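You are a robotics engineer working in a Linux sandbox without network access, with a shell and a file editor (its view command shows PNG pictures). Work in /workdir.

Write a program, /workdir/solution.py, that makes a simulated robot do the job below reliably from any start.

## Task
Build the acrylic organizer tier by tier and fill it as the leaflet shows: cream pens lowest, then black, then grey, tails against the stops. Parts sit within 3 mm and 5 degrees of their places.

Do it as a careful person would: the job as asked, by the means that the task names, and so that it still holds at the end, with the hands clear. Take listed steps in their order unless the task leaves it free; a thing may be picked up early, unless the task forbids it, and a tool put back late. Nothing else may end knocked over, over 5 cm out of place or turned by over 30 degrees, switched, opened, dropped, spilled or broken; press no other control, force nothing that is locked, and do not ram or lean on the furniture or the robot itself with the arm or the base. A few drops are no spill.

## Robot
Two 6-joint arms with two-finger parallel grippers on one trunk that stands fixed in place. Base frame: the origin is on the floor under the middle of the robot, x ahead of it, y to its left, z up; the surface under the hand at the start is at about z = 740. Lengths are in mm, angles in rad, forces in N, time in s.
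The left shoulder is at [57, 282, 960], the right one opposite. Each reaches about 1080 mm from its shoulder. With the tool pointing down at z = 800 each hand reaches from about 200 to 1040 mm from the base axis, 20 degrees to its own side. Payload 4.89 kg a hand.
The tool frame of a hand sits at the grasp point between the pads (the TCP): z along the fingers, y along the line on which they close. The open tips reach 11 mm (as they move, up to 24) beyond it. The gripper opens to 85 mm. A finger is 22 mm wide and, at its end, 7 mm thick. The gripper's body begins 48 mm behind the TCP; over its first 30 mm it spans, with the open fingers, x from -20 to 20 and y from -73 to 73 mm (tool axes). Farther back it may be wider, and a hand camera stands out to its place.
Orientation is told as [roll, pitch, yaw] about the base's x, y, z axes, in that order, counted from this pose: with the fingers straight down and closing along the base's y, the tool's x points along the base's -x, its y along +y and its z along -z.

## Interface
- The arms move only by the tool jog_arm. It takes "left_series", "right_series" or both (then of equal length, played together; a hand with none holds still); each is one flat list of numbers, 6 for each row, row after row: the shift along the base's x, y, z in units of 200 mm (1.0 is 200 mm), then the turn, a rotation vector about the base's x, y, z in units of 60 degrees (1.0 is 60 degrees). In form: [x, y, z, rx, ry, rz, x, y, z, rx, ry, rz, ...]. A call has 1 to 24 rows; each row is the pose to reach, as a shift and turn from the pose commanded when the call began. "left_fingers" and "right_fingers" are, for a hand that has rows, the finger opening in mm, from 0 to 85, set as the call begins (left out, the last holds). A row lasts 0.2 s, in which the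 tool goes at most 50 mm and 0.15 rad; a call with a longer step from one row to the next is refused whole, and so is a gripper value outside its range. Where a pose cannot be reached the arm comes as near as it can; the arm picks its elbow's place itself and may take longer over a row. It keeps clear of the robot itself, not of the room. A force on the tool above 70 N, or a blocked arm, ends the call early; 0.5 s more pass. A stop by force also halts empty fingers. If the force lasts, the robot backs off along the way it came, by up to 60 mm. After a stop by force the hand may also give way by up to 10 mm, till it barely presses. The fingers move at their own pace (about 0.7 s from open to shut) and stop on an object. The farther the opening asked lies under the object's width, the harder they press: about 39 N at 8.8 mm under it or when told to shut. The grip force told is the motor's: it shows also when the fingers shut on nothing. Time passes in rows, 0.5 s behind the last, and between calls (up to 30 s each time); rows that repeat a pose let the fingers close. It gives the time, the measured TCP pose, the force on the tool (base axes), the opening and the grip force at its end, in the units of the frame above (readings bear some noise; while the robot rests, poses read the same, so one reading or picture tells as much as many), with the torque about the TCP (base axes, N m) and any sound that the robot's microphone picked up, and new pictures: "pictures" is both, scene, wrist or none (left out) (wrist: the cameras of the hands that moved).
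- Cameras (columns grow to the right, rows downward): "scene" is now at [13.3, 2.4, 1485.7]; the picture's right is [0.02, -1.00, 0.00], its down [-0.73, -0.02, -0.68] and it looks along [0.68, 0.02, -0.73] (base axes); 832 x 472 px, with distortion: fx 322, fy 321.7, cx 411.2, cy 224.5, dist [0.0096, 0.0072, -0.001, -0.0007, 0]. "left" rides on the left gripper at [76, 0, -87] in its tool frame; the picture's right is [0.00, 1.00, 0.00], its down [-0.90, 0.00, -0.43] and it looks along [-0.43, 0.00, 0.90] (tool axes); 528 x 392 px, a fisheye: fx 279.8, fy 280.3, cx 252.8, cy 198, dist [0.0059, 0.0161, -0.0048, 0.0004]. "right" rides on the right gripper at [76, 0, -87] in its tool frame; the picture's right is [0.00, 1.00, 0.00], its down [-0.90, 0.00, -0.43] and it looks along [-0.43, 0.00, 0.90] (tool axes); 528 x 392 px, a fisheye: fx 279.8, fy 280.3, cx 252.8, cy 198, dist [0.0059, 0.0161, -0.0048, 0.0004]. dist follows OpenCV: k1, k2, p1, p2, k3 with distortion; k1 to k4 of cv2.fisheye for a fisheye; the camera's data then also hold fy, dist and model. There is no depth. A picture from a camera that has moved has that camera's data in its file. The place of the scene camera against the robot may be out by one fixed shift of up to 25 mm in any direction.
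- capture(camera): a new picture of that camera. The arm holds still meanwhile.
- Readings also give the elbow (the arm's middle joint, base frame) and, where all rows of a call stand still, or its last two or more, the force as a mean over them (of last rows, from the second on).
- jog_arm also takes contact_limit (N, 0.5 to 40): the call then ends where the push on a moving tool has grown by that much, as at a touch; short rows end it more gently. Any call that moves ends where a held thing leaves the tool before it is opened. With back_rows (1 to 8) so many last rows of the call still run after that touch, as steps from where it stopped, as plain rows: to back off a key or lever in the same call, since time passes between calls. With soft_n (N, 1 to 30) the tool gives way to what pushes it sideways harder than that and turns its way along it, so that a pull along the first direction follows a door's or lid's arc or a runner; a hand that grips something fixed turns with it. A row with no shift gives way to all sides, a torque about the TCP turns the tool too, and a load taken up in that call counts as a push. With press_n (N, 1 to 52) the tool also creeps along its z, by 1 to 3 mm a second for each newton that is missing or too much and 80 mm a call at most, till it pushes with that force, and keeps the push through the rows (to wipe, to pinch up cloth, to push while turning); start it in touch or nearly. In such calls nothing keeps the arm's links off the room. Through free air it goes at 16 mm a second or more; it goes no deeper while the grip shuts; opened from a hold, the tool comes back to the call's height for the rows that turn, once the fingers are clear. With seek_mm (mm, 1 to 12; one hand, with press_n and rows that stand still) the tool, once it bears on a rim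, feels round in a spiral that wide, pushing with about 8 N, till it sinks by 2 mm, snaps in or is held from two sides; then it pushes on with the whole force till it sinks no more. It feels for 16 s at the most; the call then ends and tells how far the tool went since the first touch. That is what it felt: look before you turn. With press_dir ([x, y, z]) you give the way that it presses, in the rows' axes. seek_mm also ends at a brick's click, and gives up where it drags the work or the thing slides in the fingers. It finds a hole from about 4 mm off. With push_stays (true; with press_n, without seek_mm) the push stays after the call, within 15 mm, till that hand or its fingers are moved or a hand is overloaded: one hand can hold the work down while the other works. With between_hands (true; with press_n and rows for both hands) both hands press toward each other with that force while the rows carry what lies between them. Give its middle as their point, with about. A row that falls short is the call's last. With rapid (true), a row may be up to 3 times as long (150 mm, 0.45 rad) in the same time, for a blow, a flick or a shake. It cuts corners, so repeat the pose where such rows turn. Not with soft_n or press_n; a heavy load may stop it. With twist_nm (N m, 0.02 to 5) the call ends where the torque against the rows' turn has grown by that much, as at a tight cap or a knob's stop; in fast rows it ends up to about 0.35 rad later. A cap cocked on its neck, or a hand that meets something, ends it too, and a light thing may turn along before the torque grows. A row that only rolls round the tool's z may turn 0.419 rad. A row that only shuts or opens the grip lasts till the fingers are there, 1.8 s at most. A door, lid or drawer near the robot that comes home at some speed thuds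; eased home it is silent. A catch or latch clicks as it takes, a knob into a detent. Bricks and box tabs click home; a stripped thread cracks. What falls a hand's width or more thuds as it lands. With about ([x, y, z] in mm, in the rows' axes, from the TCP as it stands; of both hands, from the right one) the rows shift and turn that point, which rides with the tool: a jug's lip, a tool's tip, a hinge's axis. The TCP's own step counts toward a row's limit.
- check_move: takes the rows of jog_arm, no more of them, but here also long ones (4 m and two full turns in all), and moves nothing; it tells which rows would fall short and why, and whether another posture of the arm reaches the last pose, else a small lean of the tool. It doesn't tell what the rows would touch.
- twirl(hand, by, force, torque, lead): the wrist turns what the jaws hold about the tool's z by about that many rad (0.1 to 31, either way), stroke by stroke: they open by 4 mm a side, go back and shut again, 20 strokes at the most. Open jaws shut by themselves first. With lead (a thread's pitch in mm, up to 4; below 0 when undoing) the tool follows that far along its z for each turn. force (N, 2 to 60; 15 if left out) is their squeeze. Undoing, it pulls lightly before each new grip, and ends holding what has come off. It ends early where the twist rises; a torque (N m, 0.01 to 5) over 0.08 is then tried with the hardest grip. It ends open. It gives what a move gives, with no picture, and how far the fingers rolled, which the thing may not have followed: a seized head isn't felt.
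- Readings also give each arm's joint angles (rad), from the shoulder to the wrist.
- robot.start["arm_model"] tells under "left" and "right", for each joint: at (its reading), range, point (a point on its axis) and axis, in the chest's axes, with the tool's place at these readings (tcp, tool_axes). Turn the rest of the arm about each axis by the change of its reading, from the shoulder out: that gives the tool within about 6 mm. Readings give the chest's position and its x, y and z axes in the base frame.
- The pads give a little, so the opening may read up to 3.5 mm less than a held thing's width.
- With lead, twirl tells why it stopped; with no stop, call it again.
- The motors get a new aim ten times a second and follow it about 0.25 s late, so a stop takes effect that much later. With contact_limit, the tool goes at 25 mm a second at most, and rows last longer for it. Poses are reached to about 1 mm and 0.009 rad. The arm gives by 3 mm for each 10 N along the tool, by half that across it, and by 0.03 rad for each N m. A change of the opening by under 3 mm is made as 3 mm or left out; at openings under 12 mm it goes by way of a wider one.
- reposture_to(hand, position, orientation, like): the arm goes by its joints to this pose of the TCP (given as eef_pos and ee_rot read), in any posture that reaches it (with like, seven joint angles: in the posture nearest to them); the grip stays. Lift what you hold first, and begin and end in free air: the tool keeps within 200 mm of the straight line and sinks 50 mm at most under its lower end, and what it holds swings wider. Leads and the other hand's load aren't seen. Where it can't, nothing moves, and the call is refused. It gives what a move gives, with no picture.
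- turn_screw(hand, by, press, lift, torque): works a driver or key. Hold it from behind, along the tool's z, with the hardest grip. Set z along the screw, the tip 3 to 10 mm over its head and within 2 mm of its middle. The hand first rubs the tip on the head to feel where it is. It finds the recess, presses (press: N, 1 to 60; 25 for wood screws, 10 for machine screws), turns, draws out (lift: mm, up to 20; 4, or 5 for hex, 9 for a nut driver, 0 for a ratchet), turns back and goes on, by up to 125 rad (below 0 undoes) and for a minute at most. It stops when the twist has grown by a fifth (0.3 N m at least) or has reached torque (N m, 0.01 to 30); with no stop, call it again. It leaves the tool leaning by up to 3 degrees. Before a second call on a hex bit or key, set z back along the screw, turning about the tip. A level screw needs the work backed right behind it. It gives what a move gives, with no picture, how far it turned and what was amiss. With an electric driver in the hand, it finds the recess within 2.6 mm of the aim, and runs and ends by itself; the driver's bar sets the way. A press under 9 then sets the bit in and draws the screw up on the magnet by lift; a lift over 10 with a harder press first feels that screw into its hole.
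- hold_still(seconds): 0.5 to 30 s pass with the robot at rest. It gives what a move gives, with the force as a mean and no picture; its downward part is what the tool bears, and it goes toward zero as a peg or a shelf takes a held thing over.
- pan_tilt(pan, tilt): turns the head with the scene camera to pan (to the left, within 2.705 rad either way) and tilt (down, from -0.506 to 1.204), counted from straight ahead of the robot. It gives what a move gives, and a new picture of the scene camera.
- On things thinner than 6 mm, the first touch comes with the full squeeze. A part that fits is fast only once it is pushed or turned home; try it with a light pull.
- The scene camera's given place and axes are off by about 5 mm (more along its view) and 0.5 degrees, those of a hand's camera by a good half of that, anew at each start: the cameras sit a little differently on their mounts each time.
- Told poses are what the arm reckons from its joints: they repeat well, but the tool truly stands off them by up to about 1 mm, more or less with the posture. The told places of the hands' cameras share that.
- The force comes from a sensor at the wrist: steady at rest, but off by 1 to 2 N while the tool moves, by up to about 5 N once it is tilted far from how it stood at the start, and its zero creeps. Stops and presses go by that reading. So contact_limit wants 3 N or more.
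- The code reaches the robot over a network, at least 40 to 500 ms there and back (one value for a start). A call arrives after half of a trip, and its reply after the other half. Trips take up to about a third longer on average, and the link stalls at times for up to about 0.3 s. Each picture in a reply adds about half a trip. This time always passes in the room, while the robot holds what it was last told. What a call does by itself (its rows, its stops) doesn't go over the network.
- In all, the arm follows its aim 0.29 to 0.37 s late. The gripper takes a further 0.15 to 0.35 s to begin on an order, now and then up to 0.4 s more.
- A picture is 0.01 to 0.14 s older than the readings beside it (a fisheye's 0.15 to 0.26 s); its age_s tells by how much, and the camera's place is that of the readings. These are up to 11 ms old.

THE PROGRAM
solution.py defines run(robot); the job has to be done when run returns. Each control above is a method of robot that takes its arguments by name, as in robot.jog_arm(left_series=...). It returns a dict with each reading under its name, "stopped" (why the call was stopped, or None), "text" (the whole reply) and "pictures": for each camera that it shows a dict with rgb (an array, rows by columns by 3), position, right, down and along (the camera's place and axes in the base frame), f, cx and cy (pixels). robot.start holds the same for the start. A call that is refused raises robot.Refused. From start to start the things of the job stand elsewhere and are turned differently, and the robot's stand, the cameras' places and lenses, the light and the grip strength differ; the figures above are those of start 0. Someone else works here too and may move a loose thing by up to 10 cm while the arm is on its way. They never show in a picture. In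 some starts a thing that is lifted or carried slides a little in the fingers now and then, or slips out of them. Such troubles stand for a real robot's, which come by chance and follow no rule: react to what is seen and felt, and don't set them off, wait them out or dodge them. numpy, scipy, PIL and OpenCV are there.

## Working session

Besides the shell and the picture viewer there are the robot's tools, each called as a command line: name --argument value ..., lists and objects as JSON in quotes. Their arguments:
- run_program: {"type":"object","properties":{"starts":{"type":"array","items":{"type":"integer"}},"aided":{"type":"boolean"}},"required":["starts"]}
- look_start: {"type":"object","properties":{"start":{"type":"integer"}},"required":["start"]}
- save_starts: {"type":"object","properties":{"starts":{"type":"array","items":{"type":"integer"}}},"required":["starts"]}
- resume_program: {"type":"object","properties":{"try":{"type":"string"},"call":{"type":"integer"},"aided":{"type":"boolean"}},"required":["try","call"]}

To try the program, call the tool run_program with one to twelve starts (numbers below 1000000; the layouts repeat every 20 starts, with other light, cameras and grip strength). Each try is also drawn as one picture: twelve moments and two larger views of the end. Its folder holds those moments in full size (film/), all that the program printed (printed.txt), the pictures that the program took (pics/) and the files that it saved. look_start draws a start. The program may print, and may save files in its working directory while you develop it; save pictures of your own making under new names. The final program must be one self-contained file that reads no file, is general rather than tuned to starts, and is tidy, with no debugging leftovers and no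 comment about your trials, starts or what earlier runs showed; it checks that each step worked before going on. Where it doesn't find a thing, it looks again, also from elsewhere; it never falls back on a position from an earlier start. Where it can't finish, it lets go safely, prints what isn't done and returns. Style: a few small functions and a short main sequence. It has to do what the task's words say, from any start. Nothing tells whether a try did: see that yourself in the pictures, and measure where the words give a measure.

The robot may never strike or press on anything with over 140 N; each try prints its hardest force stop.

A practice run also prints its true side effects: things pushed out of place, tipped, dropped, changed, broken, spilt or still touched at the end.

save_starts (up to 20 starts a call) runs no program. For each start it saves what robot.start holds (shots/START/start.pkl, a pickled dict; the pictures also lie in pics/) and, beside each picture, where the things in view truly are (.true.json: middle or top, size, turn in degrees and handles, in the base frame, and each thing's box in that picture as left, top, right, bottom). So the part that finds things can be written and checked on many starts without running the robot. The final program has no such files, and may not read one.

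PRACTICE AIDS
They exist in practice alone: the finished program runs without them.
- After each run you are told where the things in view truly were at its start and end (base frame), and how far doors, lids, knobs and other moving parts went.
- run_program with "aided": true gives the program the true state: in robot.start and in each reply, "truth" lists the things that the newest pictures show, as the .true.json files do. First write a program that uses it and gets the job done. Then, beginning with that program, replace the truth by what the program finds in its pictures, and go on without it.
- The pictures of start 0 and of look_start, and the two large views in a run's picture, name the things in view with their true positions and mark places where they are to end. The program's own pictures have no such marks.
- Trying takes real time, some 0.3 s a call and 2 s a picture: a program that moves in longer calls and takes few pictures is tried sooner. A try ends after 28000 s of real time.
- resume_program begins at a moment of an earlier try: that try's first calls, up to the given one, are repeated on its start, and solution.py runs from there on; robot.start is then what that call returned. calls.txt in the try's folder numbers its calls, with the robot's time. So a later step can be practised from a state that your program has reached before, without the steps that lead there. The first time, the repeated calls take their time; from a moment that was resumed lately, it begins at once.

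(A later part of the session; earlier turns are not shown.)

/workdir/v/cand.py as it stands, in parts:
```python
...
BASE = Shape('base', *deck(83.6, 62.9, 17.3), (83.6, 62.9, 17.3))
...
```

```bash
cd /workdir && cat offl.py hs.py r4.py r5.py r6.py r7.py r8.py lastv.py meas.py summ.py; ls runs | tail -30
```

```text
import sys,glob,json,cv2,numpy as np,importlib.util,pickle,os
cv2.setNumThreads(1)
spec=importlib.util.spec_from_file_location('S',os.environ.get('SOL','src_023_solution.py')); S=importlib.util.module_from_spec(spec); sys.modules['S']=S; spec.loader.exec_module(S)
from numpy.linalg import inv,norm
from scipy.spatial.transform import Rotation
def fmt(T): return ' '.join('%.1f'%x for x in np.r_[T[:3,3], Rotation.from_matrix(T[:3,:3]).as_euler('xyz',degrees=True)])
class H:
    def __init__(s):
        s.bracket=np.eye(4); s.bracket[:3,:3]=np.array([[0,1,0],[-.9043,0,-.4269],[-.4269,0,.9043]]).T; s.bracket[:3,3]=76,0,-87
        s.correction=np.eye(4); s.gap=85
def meta(f): return json.load(open(f[:-3]+'json'))
num=lambda f:int(f.split('/')[-1].split('_')[0]); side=lambda f:f[:-4].split('_')[-1]
class Run:
    def __init__(s,d):
        s.d=d; s.fs=sorted([f for f in glob.glob(d+'/pics/*.png') if '/000_' not in f],key=num)
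        s.hands={'left':H(),'right':H()}; s.tool=[S.camera_pose(meta(f))@inv(s.hands['left'].bracket) for f in s.fs]
        c=d+'/cal.pkl'; c='v/cal_'+d.split('/')[-1]+'.pkl'
        if os.path.exists(c):
            cs,s.base=pickle.load(open(c,'rb'))
            for k in cs: s.hands[k].correction=cs[k]
            return
        for sd,h in s.hands.items():
            idx=[i for i,f in enumerate(s.fs) if side(f)==sd]
            k=next(k for k in range(len(idx)) if all(abs(s.tool[idx[k+j]][2,3]-z)<4 for j,z in enumerate((870,910,835,870))))
            views=[s.view(i) for i in idx[k:k+4]]
            seen=[S.clearest(v,S.BASE,'wood',740) for v in views]
            matches=[v.match(S.BASE,T,1.5) for v,T in zip(views,seen)]
            T=prior=S.at_height(S.level(seen[0]),740)
            for tol in (30,8,2,.7,.5,.45):
                T=S.solve(matches,T,prior,S.FLAT,tol,calibrate=True)
                if tol<8: matches=[v.match(S.BASE,T,2) for v in views]
            s.base=T
        pickle.dump(({k:h.correction for k,h in s.hands.items()},s.base),open(c,'wb'))
    def idx(s,n): return [num(f) for f in s.fs].index(n)
    def view(s,i,gap=85):
        f=s.fs[i]; h=s.hands[side(f)]; h.gap=gap; p=meta(f); p['rgb']=cv2.imread(f)[...,::-1].copy(); return S.View(p,h)
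    def surveys(s):
        o=[]
        for i in range(len(s.fs)-1):
            if side(s.fs[i])==side(s.fs[i+1]):
                v=S.to_vector(inv(s.tool[i])@s.tool[i+1])
                if abs(abs(v[1])-70)<2.5 and norm(v[[0,2]])<2.5 and norm(v[3:])<.03:
                    z=s.tool[i][2,3]; o.append((i,0 if z<875 else 1 if z<917 else 2))
        return o
    def grabs(s):
        """indices of pictures taken right after shutting on something"""
        o=[]
        for i in range(1,len(s.fs)-1):
            v=S.to_vector(inv(s.tool[i-1])@s.tool[i])
            if side(s.fs[i])==side(s.fs[i-1]) and abs(v[2]-55)<9 and norm(v[:2])<14 and s.tool[i][2,3]<870: o.append(i)
        return o
"""offline harness: every survey of a run with the steps built by then"""
from offl import *
def states(R):
    """[(picture index, number of steps built, base pose)]"""
    c='v/st_'+R.d.split('/')[-1]+'.pkl'
    if os.path.exists(c): return pickle.load(open(c,'rb'))
    sv=dict(R.surveys()); G=R.grabs(); steps=S.leaflet(); base=R.base; n=0; out=[]; last=0
    for i in sorted(sv):
        if i-1 in sv and out and out[-1][0]==i-1: continue
        for g in G:
            if last<g<i and g+1<i and norm(R.tool[g+1][:2,3]-base[:2,3])<90 and R.tool[g+1][2,3]<R.tool[i][2,3]+5 and n<20:
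                if not (R.d.endswith('025_start6021') and n==7): n+=1
        last=i
        built=[S.Step(S.BASE,'wood',np.eye(4))]+steps[:n]
        deck,*parts=built[max(k for k,s in enumerate(built) if s.shape in (S.BASE,S.REST)):]
        views=[R.view(i),R.view(i+1)]; st=[(p.shape,base@p.place) for p in parts]
        T=S.fit(views,deck.shape,base@deck.place,S.FLAT,st,(7,*S.MEDIUM)); nb=T@inv(deck.place)
        if S.apart(nb,base)[0]>8: continue
        out.append((i,n,base,nb)); base=nb
    pickle.dump(out,open(c,'wb')); return out
def tier(n):
    built=[S.Step(S.BASE,'wood',np.eye(4))]+S.leaflet()[:n]
    return built[max(k for k,s in enumerate(built) if s.shape in (S.BASE,S.REST)):]
def one(d):
    R=Run(d); return d[-4:],[(n) for i,n,_,_ in states(R)]
if __name__=='__main__':
    from multiprocessing import Pool
    with Pool(2) as p:
        for r in p.imap(one,sorted(glob.glob('runs/023*')+glob.glob('runs/025*'))): print(r[0],*r[1],flush=True)
from offl import *
from multiprocessing import Pool
def one(d):
    R=Run(d); sv=dict(R.surveys()); G=set(R.grabs()); o=[]; i=0
    while i<len(R.fs):
        f=R.fs[i]
        if i in sv:
            im=cv2.imread(f); sat=(im.min(2)>=250).mean()
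            o.append(f'S{sv[i]}{side(f)[0]}'+(f'({sat*100:.0f})' if sat>.02 else '')); i+=2; continue
        o.append(f'[{num(f)}]' if i in G else '.'); i+=1
    return d[-4:]+' '+''.join(o)
if __name__=='__main__':
    with Pool(2) as p:
        for r in p.imap(one,sorted(glob.glob(f'runs/{sys.argv[1]}*'))): print(r,flush=True)
from hs import *
from multiprocessing import Pool
def old(views,*a):
    g=[v.glare for v in views]
    for v in views: v.glare=v.glare*0
    r=S.score(views,*a)
    for v,x in zip(views,g): v.glare=x
    return r
def one(d):
    R=Run(d); rec=[]
    for i,n,prev,base in states(R):
        views=[R.view(i),R.view(i+1)]; tt=tier(n); deck=tt[0]
        for s in tt:
            place=base@s.place; others=[(p.shape,base@p.place) for p in tt if p is not s]; pen=s.shape is S.PEN
            starts=[place@S.pose(y=y) for y in (0,-4,-8)] if pen else [place]
            fits=[S.fit(views,s.shape,a,(4,4,3,2,.01 if pen else 2,3),others,sp) for a in starts for sp in (S.NARROW,S.MEDIUM)]
            P=max(fits,key=lambda P:S.score(views,s.shape,P,others)); v=S.to_vector(inv(place)@P)
            rd=[S.recognise(w,s.shape,s.finish,P) for w in views]
            back=all(Q is not None and Q[:3,1]@P[:3,1]<0 for Q in rd)
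            rec.append(dict(run=int(d[-4:]),pic=num(R.fs[i]),n=n,name=s.shape.name,x0=s.place[0,3],v=v[:3],a=np.degrees(norm(v[3:])),new=S.score(views,s.shape,P,others),old=old(views,s.shape,P,others),back=back,lo=min(w.score(s.shape,place,others) for w in views),k=float(views[0].tool[:3,0]@base[:3,1])))
    return rec
if __name__=='__main__':
    A=[]
    with Pool(2) as p:
        for r in p.imap(one,sorted(sum([glob.glob(f'runs/{a}*') for a in sys.argv[1:]],[]))): A+=r
    pickle.dump(A,open('v/r5.pkl','wb'))
import pickle,numpy as np
A=[r for r in pickle.load(open('v/r5.pkl','rb')) if r['run'] not in (5011,) and not (r['run']==5006 and r['n']>=18)]
f=lambda r:'%d/%d n%d x%d v%s a%.1f new %.2f old %.2f k%d'%(r['run'],r['pic'],r['n'],r['x0'],r['v'].round(1).tolist(),r['a'],r['new'],r['old'],round(r['k']))
for nm in ('base','pen rest','riser','rail','pen'):
    B=[r for r in A if r['name']==nm]; print('==',nm,len(B))
    for key in ('new','old','lo','a'): print(' ',key,np.percentile([r[key] for r in B],[0,1,5,50,95,99,100]).round(2))
    for j in range(3): print('  xyz'[2+j],np.percentile([r['v'][j] for r in B if nm!='pen' or r['run']>6000],[0,1,5,50,95,99,100]).round(1))
    for r in sorted(B,key=lambda r:r['new'])[:4]: print('   low',f(r))
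    for r in B:
        x,y,z=r['v']; lo,hi=(-2,3) if nm=='pen' else (-2.5,2.5)
        if r['run']>6000 or nm!='pen':
            if not(abs(x)<2.5 and lo<y<hi and abs(z)<3.5 and r['a']<3) or (r['back'] and nm=='pen'): print('   OFF',f(r),r['back'])
from hs import *
from multiprocessing import Pool
def one(d):
    R=Run(d); st=states(R); G=R.grabs(); steps=S.leaflet(); out=[]
    for (i0,n0,_,b0),(i1,n1,_,b1) in zip(st,st[1:]):
        if n1!=n0+1 or steps[n0].shape is S.PEN: continue
        s=steps[n0]; g=[g for g in G if i0<g<i1][-1]; nprobe=i1-g-2
        v=R.view(g,12); w=R.view(g+1,12); tt=tier(n0); deck=tt[0]
        # load from the grab picture and from the hover picture
        res=[]
        cands=[inv(s.shape.grips[0]@t@S.DOWN) for t in (S.SAME,S.HALF_TURN)]
        k=int(np.argmax([(w.tool@c)[:3,1]@b0[:3,1] for c in cands])); held=cands[k]
        f1=S.fit([v],s.shape,v.tool@held,(1,3,1.5,1,1,1) if s.shape.slim else (3,1,1.5,1,1,1)); f2=S.fit([w],s.shape,w.tool@held,(1,3,1.5,1,1,1) if s.shape.slim else (3,1,1.5,1,1,1))
        hid=[(p.shape,b0@p.place) for p in tt[1:]]+[(s.shape,f2)]
        D=S.fit([w],deck.shape,b0@deck.place,S.FLAT,hid,S.NARROW); hb=D@inv(deck.place)
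        rel=inv(S.raised(hb@s.place,28))@f2; nom=inv(S.raised(b0@s.place,28))@w.tool@held
        dk=S.to_vector(inv(b0)@hb); turned=R.tool[i0][:3,0]@w.tool[:3,0]
        p=S.PROBES[min(nprobe,33)]
        out.append((nprobe,f'{d[-4:]} {num(R.fs[g])} {s.shape.name[:5]:5s} probes {nprobe:2d} ({p[0]:.1f} {p[1]:.1f}) turned {turned:.0f} | grab {fmt(inv(v.tool@held)@f1)} | hover {fmt(inv(w.tool@held)@f2)} ({w.score(s.shape,f2):.2f}) | deck {dk[0]:.1f} {dk[1]:.1f} | rel {fmt(rel)}'))
    return out
if __name__=='__main__':
    A=[]
    with Pool(2) as p:
        for r in p.imap(one,sorted(sum([glob.glob(f'runs/{a}*') for a in sys.argv[1:]],[]))): A+=r
    print(len(A),np.bincount([a[0] for a in A]))
    for n,l in A:
        if n>0: print(l)
    print('--'); 
    for n,l in [a for a in A if a[0]==0][::12]: print(l)
from hs import *
from multiprocessing import Pool
def one(d):
    R=Run(d); rec=[]; rng=np.random.default_rng(0)
    for i,n,prev,base in states(R):
        views=[R.view(i),R.view(i+1)]; tt=tier(n); deck=tt[0]
        st=lambda B,ps=tt:[(p.shape,B@p.place) for p in ps]
        W=S.Shape('tier',np.vstack([p.shape.edges_at(p.place) for p in tt]))
        A=S.fit(views,deck.shape,prev@deck.place,S.FLAT,st(prev,tt[1:]),(7,*S.MEDIUM))@inv(deck.place)
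        B=S.fit(views,W,prev,S.FLAT,st(prev),(7,*S.MEDIUM))
        C=S.fit(views,deck.shape,B@deck.place,S.FLAT,st(B,tt[1:]),S.NARROW)@inv(deck.place)
        sA=min(v.score(deck.shape,A@deck.place,st(A,tt[1:])) for v in views); sB=min(v.score(W,B,st(B)) for v in views); sC=min(v.score(W,C,st(C)) for v in views)
        a=rng.uniform(0,6.28); r=rng.uniform(8,60); M=prev@S.pose(r*np.cos(a),r*np.sin(a),0,rng.uniform(-3,3))
        N=S.fit(views,W,M,S.FLAT,st(M),(7,*S.MEDIUM)); sN=min(v.score(W,N,st(N)) for v in views)
        M=prev@S.pose(26*rng.choice((-1,1)),0); N2=S.fit(views,W,M,S.FLAT,st(M),(7,*S.MEDIUM)); sN2=min(v.score(W,N2,st(N2)) for v in views)
        f=lambda T:(*T[:2,3],S.yaw_of(T))
        rec.append(dict(run=d[5:8]+'/'+d[-4:],pic=num(R.fs[i]),n=n,side=side(R.fs[i]),A=f(inv(prev)@A),B=f(inv(prev)@B),C=f(inv(prev)@C),sA=sA,sB=sB,sC=sC,sN=sN if S.apart(N,A)[0]>3 else 0,sN2=sN2))
    return rec
if __name__=='__main__':
    A=[]
    with Pool(2) as p:
        for r in p.imap(one,sorted(sum([glob.glob(f'runs/{a}*') for a in sys.argv[1:]],[]))): A+=r
    pickle.dump(A,open('v/r8.pkl','wb'))
    for k in ('sA','sB','sC','sN','sN2'): print(k,np.percentile([r[k] for r in A],[0,1,5,50,95,99,100]).round(2))
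    for k in 'BC':
        D=np.array([np.subtract(r[k],r['A']) for r in A]); print(k,'-A mean',D.mean(0).round(2),'sd',D.std(0).round(2),'max',abs(D).max(0).round(2))
    for r in sorted(A,key=lambda r:r['sA'])[:9]: print({k:(np.round(v,2).tolist() if k not in('run','side') else v) for k,v in r.items()})
import sys,glob,cv2,numpy as np
from mont import mont
fs=[]
for d in sorted(glob.glob(f'runs/{sys.argv[1]}_*'))[int(sys.argv[2]):int(sys.argv[3])]:
    p=sorted(glob.glob(d+'/pics/*.png'),key=lambda f:int(f.split('/')[-1].split('_')[0]))
    for f in p[-2:]:
        im=cv2.imread(f)[0:330,70:460].copy()
        im=cv2.resize(im,None,fx=1.25,fy=1.25,interpolation=cv2.INTER_CUBIC)
        cv2.putText(im,d[-4:]+' '+f.split('/')[-1][:-4],(3,14),0,0.5,(0,255,255),1)
        fs.append(im)
mont(fs,4,1,out=sys.argv[4])
"""offline: measure all parts from the last survey of every tier"""
import sys,glob,json,cv2,numpy as np,importlib.util
from multiprocessing import Pool
cv2.setNumThreads(1)
spec=importlib.util.spec_from_file_location('S','src_023_solution.py'); S=importlib.util.module_from_spec(spec); sys.modules['S']=S; spec.loader.exec_module(S)
from numpy.linalg import inv,norm
class H:
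    def __init__(s):
        s.bracket=np.eye(4); s.bracket[:3,:3]=np.array([[0,1,0],[-.9043,0,-.4269],[-.4269,0,.9043]]).T; s.bracket[:3,3]=76,0,-87
        s.correction=np.eye(4); s.gap=85
def meta(f): return json.load(open(f[:-3]+'json'))
def load(f,h):
    p=meta(f); p['rgb']=cv2.imread(f)[...,::-1].copy(); return S.View(p,h)
def one(d):
    out=[]
    fs=sorted([f for f in glob.glob(d+'/pics/*.png') if '/000_' not in f],key=lambda f:int(f.split('/')[-1].split('_')[0]))
    hands={'left':H(),'right':H()}; side=lambda f:f[:-4].split('_')[-1]
    tool=[S.camera_pose(meta(f))@inv(hands['left'].bracket) for f in fs]
    for sd,h in hands.items():
        idx=[i for i,f in enumerate(fs) if side(f)==sd]
        k=next(k for k in range(len(idx)) if all(abs(tool[idx[k+j]][2,3]-z)<4 for j,z in enumerate((870,910,835,870))))
        views=[load(fs[i],h) for i in idx[k:k+4]]
        seen=[S.clearest(v,S.BASE,'wood',740) for v in views]
        matches=[v.match(S.BASE,T,1.5) for v,T in zip(views,seen)]
        T=prior=S.at_height(S.level(seen[0]),740)
        for tol in (30,8,2,.7,.5,.45):
            T=S.solve(matches,T,prior,S.FLAT,tol,calibrate=True)
            if tol<8: matches=[v.match(S.BASE,T,2) for v in views]
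        base=T
    pairs={}
    for i in range(len(fs)-1):
        if side(fs[i])==side(fs[i+1]):
            v=S.to_vector(inv(tool[i])@tool[i+1])
            if abs(abs(v[1])-70)<2.5 and norm(v[[0,2]])<2.5 and norm(v[3:])<.03:
                z=tool[i][2,3]; pairs[0 if z<875 else 1 if z<917 else 2]=i
    steps=S.leaflet()
    for tier,i in sorted(pairs.items()):
        views=[load(fs[j],hands[side(fs[j])]) for j in (i,i+1)]
        deck=S.Step(S.BASE,'wood',np.eye(4)) if tier==0 else steps[7*tier-1]
        parts=steps[7*tier:7*tier+6]
        st=lambda but=None:[(s.shape,base@s.place) for s in parts if s is not but]
        T=S.fit(views,deck.shape,base@deck.place,S.FLAT,st(),(10,7,*S.MEDIUM)); base=T@inv(deck.place)
        line=f'{d[-4:]} t{tier} {fs[i].split("/")[-1][:-4]:10s}'
        for s in parts:
            place=base@s.place; others=st(s)+[(deck.shape,T)]
            starts=[place@S.pose(y=y) for y in (1,-1,-3,-7)] if s.shape is S.PEN else [place]
            fits=[S.fit(views,s.shape,a,(4,4,3,2,.01 if s.shape is S.PEN else 2,3),others,sp) for a in starts for sp in (S.NARROW,S.MEDIUM)]
            P=max(fits,key=lambda P:S.score(views,s.shape,P,others)); v=S.to_vector(inv(place)@P)
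            line+=' |%4.1f %4.1f %4.1f %3.1f'%(*v[:3],np.degrees(norm(v[3:])))
        out.append(line)
    return '\n'.join(out)
if __name__=='__main__':
    with Pool(2) as p:
        for r in p.imap(one,sorted(glob.glob(f'runs/{sys.argv[1]}*'))): print(r,flush=True)
import sys,glob,re
NOM={'pen':0,'riser':24.5,'pen rest':12,'rail':0}
for d in sorted(glob.glob('runs/%s_*'%sys.argv[1])):
    try: L=open(d+'/log.txt').read().split('\n')
    except Exception as e: print(d,'no log'); continue
    steps=[l for l in L if ' STEP ' in l]; print('==',d[5:],'installs',len(steps),[l[5:] for l in L if 'END real' in l]); cur=''; n=0
    for l in L:
        m=re.search(r'STEP (\d+) \w+ (.*) real',l)
        if m: cur,name=m.group(1),m.group(2)
        out=None
        if 'inhand' in l and cur:
            m=re.search(r'px (\S+) true \[\(\[(.*?)\], (\d+)\)',l)
            if m:
                x,y,z=map(float,m.group(2).split(',')); t=int(m.group(3))
                if abs(z-NOM[name])>2.1 or abs(y)>2.3 or (2.5<t<79) or 86<t and name=='pen' and 0: out='slide %s px %s true %s tilt %d'%(name,m.group(1),(x,y,round(z-NOM[name],1)),t)
        elif '!!!' in l or 'TRUTH' in l and cur=='' or 'DBGERR' in l or 'Error' in l or 'PRINT St' in l or 'NOTE' in l: out=' '.join(l[10:].split())[:int(sys.argv[2]) if len(sys.argv)>2 else 110]
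        elif ' seat ' in l and not l.endswith(('stops 0','stops 1')): out=l[10:].strip()
        if out and 'TRUTH' not in out:
            n+=1
            if n<14: print('  ',l[:4],'s'+cur,out)
    nd=sum('Not done' in l for l in L)
    if nd: print('   NOT DONE',nd)
    for l in L:
        if 'FINAL' in l:
            bad=[]
            for n,x,y,z,a,t in re.findall(r'(\w+)\((\S+?),(\S+?),(\S+?);(\S+?),(\S+?)\)',l):
                x,y,z,a,t=map(float,(x,y,z,a,t))
                if n in('sign','tech','call'): e=(min(abs(x-k) for k in(-39,-13,13,39)),abs(y+19.6),abs(z-{'sign':36,'tech':78,'call':120}[n]),abs(t-82))
                elif n=='rise': e=(abs(abs(x)-70),abs(y),min(abs(z-43),abs(z-85)),t)
                elif n=='rest': e=(abs(x),abs(y),min(abs(z-69),abs(z-111)),t)
                else: continue
                if max(e)>2.1: bad.append((n,x,y,z,a,t))
            print('   final off:',bad[:6])
023_start5004
023_start5005
023_start5006
023_start5007
023_start5008
023_start5009
023_start5010
023_start5011
023_start5012
023_start5013
023_start5014
023_start5015
024_start5008
024_start5010
025_start6016
025_start6017
025_start6018
025_start6019
025_start6020
025_start6021
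025_start6022
025_start6023
025_start6024
025_start6025
025_start6026
025_start6027
027_start6021
027_start6022
027_start7001
027_start7010
```

```bash
cd /workdir && grep -l "BASE MOVED" runs/*/log.txt; grep -c "TRUTH organizer base" runs/*/log.txt | grep -v ":0" | head -20; echo; grep -H "TRUTH organizer base" runs/*/log.txt | head -30; echo; for f in runs/*/log.txt; do n=$(grep -c " BASE " $f); if [ $n -gt 1 ]; then echo $f $n; fi; done
```

```text
runs/013_start2017/log.txt
runs/013_start2408/log.txt
runs/014_start3004/log.txt
runs/016_start3003/log.txt
runs/008_start104/log.txt:5
runs/015_start526/log.txt:1
runs/016_start3003/log.txt:1
runs/017_start3001/log.txt:1
runs/018_start4019/log.txt:1
runs/018_start4023/log.txt:2
runs/020_start3017/log.txt:1

runs/008_start104/log.txt: 197   418       TRUTH organizer base [460.0, -31.0, 760.0] -34.0 0
runs/008_start104/log.txt: 446   921       TRUTH organizer base [457.0, -29.0, 760.0] -35.0 0
runs/008_start104/log.txt: 574  1188       TRUTH organizer base [454.0, -27.0, 760.0] -34.0 0
runs/008_start104/log.txt: 696  1458       TRUTH organizer base [452.0, -24.0, 760.0] -35.0 0
runs/008_start104/log.txt:1037  2113       TRUTH organizer base [448.0, -20.0, 760.0] -34.0 0
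runs/015_start526/log.txt:   9    28       TRUTH organizer base [514.0, 141.0, 760.0] -91.0 0
runs/016_start3003/log.txt: 484  1127       TRUTH organizer base [418.0, 96.0, 760.0] -47.0 0
runs/017_start3001/log.txt: 126   318       TRUTH organizer base [624.0, 369.0, 760.0] 16.0 0
runs/018_start4019/log.txt:  10    29       TRUTH organizer base [496.0, 202.0, 760.0] -171.0 0
runs/018_start4023/log.txt:   9    30       TRUTH organizer base [545.0, 77.0, 761.0] -76.0 0
runs/018_start4023/log.txt:  11    35       TRUTH organizer base [558.0, 68.0, 760.0] -75.0 0
runs/020_start3017/log.txt:  10    27       TRUTH organizer base [665.0, 51.0, 760.0] 136.0 0

runs/009_start526/log.txt 4
runs/015_start526/log.txt 2
runs/016_start3003/log.txt 2
runs/017_start3001/log.txt 2
runs/018_start4012/log.txt 2
runs/018_start4019/log.txt 2
runs/018_start4023/log.txt 2
runs/020_start3017/log.txt 2
runs/027_start6021/log.txt 5
```

```bash
cd /workdir && tail -60 runs/027_start6021/log.txt | cut -c1-220; nproc; cat drop.py
```

```text
 257   553   inhand v 76 px 0 true []
 257   553   hover 402 0.62 pen
 260   560   seat -0.2 -0.1 0.1 -0.1 -0.2 0.2 11.9 F [ 0.2  0.  -0.3] stops 0
 266   567   survey 0 r v [77, 78] 505.3 180.2 740.2 0.0 -0.0 23.2 [0.7, 0.72]
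 266   567   sits 8 pen 0.2 0.1 -0.6 0.3 -0.0 0.2 [0.8, 0.82]
 266   567 STEP 9 black pen real 458
 268   572   loose v 79 r [(448, -158, 755, 0.75), (604, -166, 755, 0.66)]
 274   591   tri v [80, 81] 448.3 -157.8 756.1 -0.3 -0.0 86.7 [0.7, 0.69]
 279   598   pick r 11.9 7.1 0.0 18.4 179.8 0.0 -90.0
 283   604   inhand v 83 px 0 true []
 283   604   hover 378 0.54 pen
 286   611   seat -0.6 0.2 0.4 0.1 -0.1 -0.3 11.9 F [ 0.3  0.2 -0.1] stops 0
 292   618   survey 0 r v [84, 85] 505.1 180.4 740.2 0.0 -0.0 23.2 [0.65, 0.69]
 292   618   sits 9 pen 0.3 -0.1 -0.3 0.3 0.0 -0.1 [0.83, 0.81]
 292   618 STEP 10 black pen real 488
 294   622   loose v 86 r [(605, -166, 755, 0.56)]
 299   637   tri v [87, 88] 604.2 -166.6 755.3 -0.3 -0.0 -93.0 [0.77, 0.74]
 304   644   pick r 11.9 8.1 -0.0 17.8 179.8 0.0 -90.0
 308   652   inhand v 90 px 0 true []
 308   652   hover 356 0.41 pen
 311   658   seat -0.6 -0.4 0.2 -0.2 0.2 0.1 11.9 F [ 0.5  0.3 -0.2] stops 0
 317   666   survey 0 r v [91, 92] 505.3 180.1 740.2 0.0 -0.0 23.2 [0.58, 0.61]
 317   666   sits 10 pen 0.6 0.2 -0.1 0.3 -0.0 0.1 [0.82, 0.83]
 317   666 STEP 11 acrylic riser real 517
 321   674   loose v 93 l [(619, 412, 743, 0.61)]
 325   684   survey 0 l v [94, 95] 504.8 178.4 740.2 0.0 -0.0 22.9 [0.37, 0.47]
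 330   696   tri v [96, 97] 618.9 411.4 744.0 0.1 -0.7 90.2 [0.7, 0.83]
 335   704   pick l 11.9 0.4 0.0 29.2 -179.8 0.7 90.0
 339   709   inhand v 99 px 0 true []
 339   709   hover 453 0.33 riser
 341   714    STOP touch [440.8, 151.4, 829.2] 11.9 [0.6, -0.3, -0.1]
 341   714   seat 0.3 0.3 -0.2 -0.0 -0.2 -0.1 11.9 F [ 0.4 -0.5 -0.1] stops 1
 348   722   survey 0 l v [100, 101] 504.9 178.3 740.2 0.0 -0.0 22.8 [0.39, 0.32]
 348   722   sits 11 riser 0.2 0.0 -0.1 -0.0 0.5 -0.1 [0.53, 0.67]
 348   722 STEP 12 acrylic riser real 551
 350   726   loose v 102 l []
 352   733   loose v 103 l []
 354   740   loose v 104 l []
 356   746   loose v 105 l []
 358   753   loose v 106 l []
 360   759   loose v 107 l [(482, 411, 744, 0.67)]
 365   776   tri v [108, 109] 483.4 409.7 741.5 0.3 -0.5 90.0 [0.66, 0.8]
 370   783   pick l 11.9 -0.2 0.0 29.1 -179.6 0.5 90.0
 374   788   inhand v 111 px 0 true []
 374   788   hover 412 0.24 riser
 376   794    STOP touch [569.3, 206.2, 826.3] 11.9 [0.5, -0.5, 0.4]
 376   794   seat 0.0 0.6 -3.0 0.2 -0.2 -0.1 11.9 F [ 0.3 -0.7  0.4] stops 1
 385   805 BASE 423.4 -65.1 740.0 0.0 0.0 86.3
 395   856 BASE 432.9 -91.8 740.0 0.0 0.0 86.3
 417  1015 BASE 474.6 493.4 740.0 0.0 0.0 89.9
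 433  1121 BASE 462.0 487.2 740.0 0.0 0.0 89.7
 433  1121 PRINT Stopped: the organizer could not be measured.
 434  1140 PRINT Not done: acrylic pen rest at [ 0.  0. 98.] on the base.
 434  1140 PRINT Not done: grey pen at [-39. -19. 120.] on the base.
 434  1140 PRINT Not done: grey pen at [-13. -19. 120.] on the base.
 434  1140 PRINT Not done: grey pen at [ 13. -19. 120.] on the base.
 434  1140 PRINT Not done: grey pen at [ 39. -19. 120.] on the base.
 434  1140 PRINT Not done: wood rail at [-70.   0. 102.] on the base.
 434  1140 PRINT Not done: wood rail at [ 70.   0. 102.] on the base.
 434  1140 END real 994
2

# ======================= forced drops (test only) =======================
_leaflet=leaflet
def leaflet(): return [s for s in _leaflet() if s.shape is not PEN]
_travel=Job.travel; _D={}
def _trav(j,goal,fingers=None):
    if j.load and j.built and 'rng' not in _D:
        _D['rng']=r=np.random.default_rng(int(abs(j.space[0][1])*1000)+SEED); _D['plan']={k:r.uniform(0,.95) for k in PLAN(r)}; log('DROPPLAN',_D['plan'])
    k=len(j.built)-1
    if j.load and j.load.shape in (RISER,REST,RAIL) and k in _D['plan'] and j.left_to_do()[0].shape is j.load.shape:
        f=_D['plan'].pop(k); h=j.hand
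        z=j.ceiling()+15+h.aim[2,3]-j.load.shape.edges_at(h.aim@j.load.held)[:,2].min()
        h.move(at_height(h.aim,z),wait=0); p=h.path(h.reachable(at_height(goal,z)),10); h.move(p[int(f*len(p))],wait=0)
        h.move(h.aim,fingers=16,wait=3); h.move(raised(h.aim,30),wait=0); h.move(h.aim,fingers=0); log('  !!!FORCED DROP',j.load.shape.name,round(f,2),fmt(h.at),h.gap)
        return False
    return _travel(j,goal,fingers)
Job.travel=_trav
SEED=0
def PLAN(r): return [int(r.choice([2,5]))]
```

```bash
cd /workdir && grep -n -B8 -A14 "TRUTH organizer base" runs/016_start3003/log.txt | cut -c1-200; echo ......; grep -n -B8 -A12 "TRUTH organizer base" runs/017_start3001/log.txt | cut -c1-200; grep -h " BASE \|CALIB" runs/016_start3003/log.txt runs/017_start3001/log.txt runs/018_start4012/log.txt runs/018_start4019/log.txt runs/018_start4023/log.txt runs/020_start3017/log.txt runs/015_start526/log.txt| cut -c1-120
```

```text
183- 462  1032   loose v 144 l [(452, 315, 743, 0.53), (450, 327, 744, 0.55)]
184- 467  1066   tri v [145, 146] 451.0 331.7 733.5 1.0 -0.1 84.8 [0.69, 0.12]
185- 467  1066   !!!REJECT 452.2 315.5 744.0 -0.0 -0.0 85.0
186- 473  1078   tri v [147, 148] 449.6 336.2 737.3 0.0 -0.0 81.3 [0.62, 0.22]
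187- 473  1078   !!!REJECT 450.1 327.1 744.0 0.0 0.0 84.9
188- 476  1083   stray v 149 l [('rail', '451.8 332.9 743.9 2.1 -65.2 82.9', 0.88), ('rail', '449.6 314.4 739.4 -4.1 -47.5 -92.5', 0.78), ('rail', '459.7 213.2 825.8 8.0 44.7 -67.1', 0.78), ('rail', '
189- 476  1083   loose v 149 l [(453, 332, 743, 0.67)]
190- 483  1127    STOP !!!stopped in row 3 (left hand): the arm was blocked (hand on something outside); the commanded pose is now the measured one [447.5, 251.7, 917.8] 20.0 [0.5, 0.3, -1.9]
191: 484  1127       TRUTH organizer base [418.0, 96.0, 760.0] -47.0 0
192- 484  1127       TRUTH acrylic riser [466.0, 44.0, 825.0] 133.0 0
193- 484  1127       TRUTH acrylic riser [370.0, 146.0, 825.0] 133.0 0
194- 484  1127       TRUTH acrylic pen rest [418.0, 95.0, 851.0] -47.0 0
195- 484  1127       TRUTH acrylic riser [370.0, 146.0, 783.0] -47.0 0
196- 484  1127       TRUTH acrylic riser [466.0, 45.0, 783.0] 133.0 0
197- 484  1127       TRUTH acrylic pen rest [418.0, 96.0, 809.0] -47.0 0
198- 484  1127   tri v [150, 151] 452.2 337.5 750.3 -168.7 -88.2 -106.6 [0.8, 0.81]
199- 484  1127   !!!REJECT 451.8 332.9 743.9 2.1 -65.2 82.9
200- 490  1140   tri v [152, 153] 451.2 313.3 736.2 3.3 -52.9 -97.6 [0.67, 0.14]
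201- 490  1140   !!!REJECT 449.6 314.4 739.4 -4.1 -47.5 -92.5
202- 493  1146   !!!REJECT 459.7 213.2 825.8 8.0 44.7 -67.1
203- 498  1158   tri v [155, 156] 450.5 335.5 734.2 0.2 -0.0 81.4 [0.55, 0.23]
204- 498  1158   !!!REJECT 453.7 332.2 744.0 0.0 0.0 84.9
205- 501  1162   stray v 157 l []
......
43- 104   271 STEP 3 acrylic riser real 262
44- 106   274   loose v 33 l [(616, 411, 743, 0.78), (481, 410, 743, 0.69)]
45- 111   290   tri v [34, 35] 617.4 412.2 744.0 0.1 0.1 90.5 [0.85, 0.9]
46- 116   299   pick l 11.8 0.1 0.0 29.2 179.9 -0.1 90.0
47- 120   306   !!!FORCED DROP riser 0.7 491.0 225.3 877.3 -179.9 0.2 132.3 11.8
48- 120   306   !!!SEAT FAILED 74.5 47.0 48.1 -0.3 0.2 18.8 11.8 stops 0
49- 122   310    STOP !!!stopped in row 4 (left hand): the force on the tool passed its limit at 94 N (the readings are from after the stop); the commanded pose is n [622.4, 411.4, 847.4] 12.6 [-4.5, 
50- 124   314   set_down 617.4 412.2 744.0 0.1 0.1 90.5
51: 126   318       TRUTH organizer base [624.0, 369.0, 760.0] 16.0 0
52- 126   318       TRUTH acrylic riser [501.0, 505.0, 769.0] -74.0 0
53- 126   318       TRUTH acrylic riser [639.0, 426.0, 828.0] -74.0 59
54- 126   318       TRUTH acrylic pen rest [471.0, 609.0, 757.0] -74.0 0
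55- 126   318       TRUTH acrylic riser [556.0, 350.0, 783.0] -164.0 0
56- 126   318       TRUTH acrylic riser [691.0, 389.0, 783.0] -164.0 0
57- 126   318       TRUTH acrylic pen rest [623.0, 370.0, 809.0] 16.0 0
58- 132   335 BASE 622.1 370.1 740.0 0.0 0.0 16.2
59- 136   355   survey l v [41, 42] 622.2 370.1 740.0 0.0 -0.0 16.2 [0.59, 0.58]
60- 136   355   sits 2 pen rest -0.0 0.0 0.3 0.2 -0.1 0.0 [0.58, 0.58]
61- 136   355 STEP 3 acrylic riser real 345
62- 138   358   loose v 43 l [(499, 505, 743, 0.77)]
63- 143   374   tri v [44, 45] 499.8 505.0 744.6 0.3 0.2 106.4 [0.78, 0.91]
   4     6 BASE 475.9 122.3 740.0 0.0 0.0 -75.7
  12    32 CALIB left 476.1 123.2 740.0 0.0 -0.0 -75.9 | 1.0 -0.5 1.7 0.0 -0.1 0.1
  22    77 CALIB right 476.3 124.2 740.0 0.0 0.0 -76.0 | 2.2 2.7 4.1 0.3 0.1 0.3
 530  1288 BASE 417.5 95.1 740.0 0.0 0.0 -46.7
   4     8 BASE 504.8 180.2 740.0 0.0 0.0 23.0
  12    36 CALIB left 505.0 180.3 740.0 0.0 0.0 23.2 | -0.6 -0.4 -1.1 -0.1 0.1 -0.2
  22    86 CALIB right 505.6 178.8 740.0 0.0 -0.0 23.4 | -0.7 1.8 -0.1 0.2 -0.2 -0.2
 132   335 BASE 622.1 370.1 740.0 0.0 0.0 16.2
   3     5 BASE 538.0 36.2 740.0 0.0 0.0 18.5
  11    32 CALIB left 538.4 37.8 740.0 0.0 0.0 18.8 | 0.2 -0.6 -1.0 -0.3 0.2 -0.3
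  23   116 BASE 532.9 37.2 740.0 0.0 0.0 18.8
  31   141 CALIB right 539.2 37.2 740.0 0.0 0.0 18.8 | -2.0 5.9 -0.7 -0.3 0.3 0.2
   4     7 BASE 559.7 195.5 740.0 0.0 0.0 -172.1
  14    67 BASE 484.8 216.4 740.0 0.0 0.0 -169.5
  22    94 CALIB left 494.8 201.8 740.0 0.0 -0.0 -171.0 | 1.0 -0.4 -0.7 -0.1 0.1 0.4
  32   144 CALIB right 495.3 200.9 740.0 0.0 -0.0 -170.9 | 0.3 -3.4 -1.4 0.2 0.0 0.5
   3     6 BASE 473.4 119.0 740.0 0.0 0.0 -75.8
  15    82 BASE 563.0 85.5 740.0 0.0 0.0 -84.1
  23   112 CALIB left 557.5 66.8 740.0 0.0 0.0 -75.7 | 1.9 0.4 2.2 -0.1 0.1 0.4
  33   164 CALIB right 559.4 67.1 740.0 0.0 -0.0 -75.9 | 1.3 -0.9 1.5 -0.1 -0.2 0.3
   4     7 BASE 614.4 72.6 740.0 0.0 0.0 136.3
  16    72 BASE 691.7 70.0 740.0 0.0 0.0 125.7
  24   103 CALIB left 663.6 50.3 740.0 0.0 0.0 136.2 | 1.5 0.5 -3.1 -0.1 -0.1 -0.0
  34   148 CALIB right 664.2 49.6 740.0 0.0 0.0 136.2 | 0.4 -0.8 0.4 -0.1 0.5 0.1
   3     6 BASE 568.4 159.7 740.0 0.0 0.0 -89.6
  34   308 BASE 514.9 141.0 740.0 0.0 0.0 -91.5
  43   346 CALIB left 513.7 141.7 740.0 0.0 -0.0 -91.1 | 0.0 1.9 -10.0 -0.3 0.2 -0.0
  53   396 CALIB right 512.9 140.6 740.0 0.0 -0.0 -91.1 | -1.6 -0.0 -1.1 -0.2 0.3 -0.4
```

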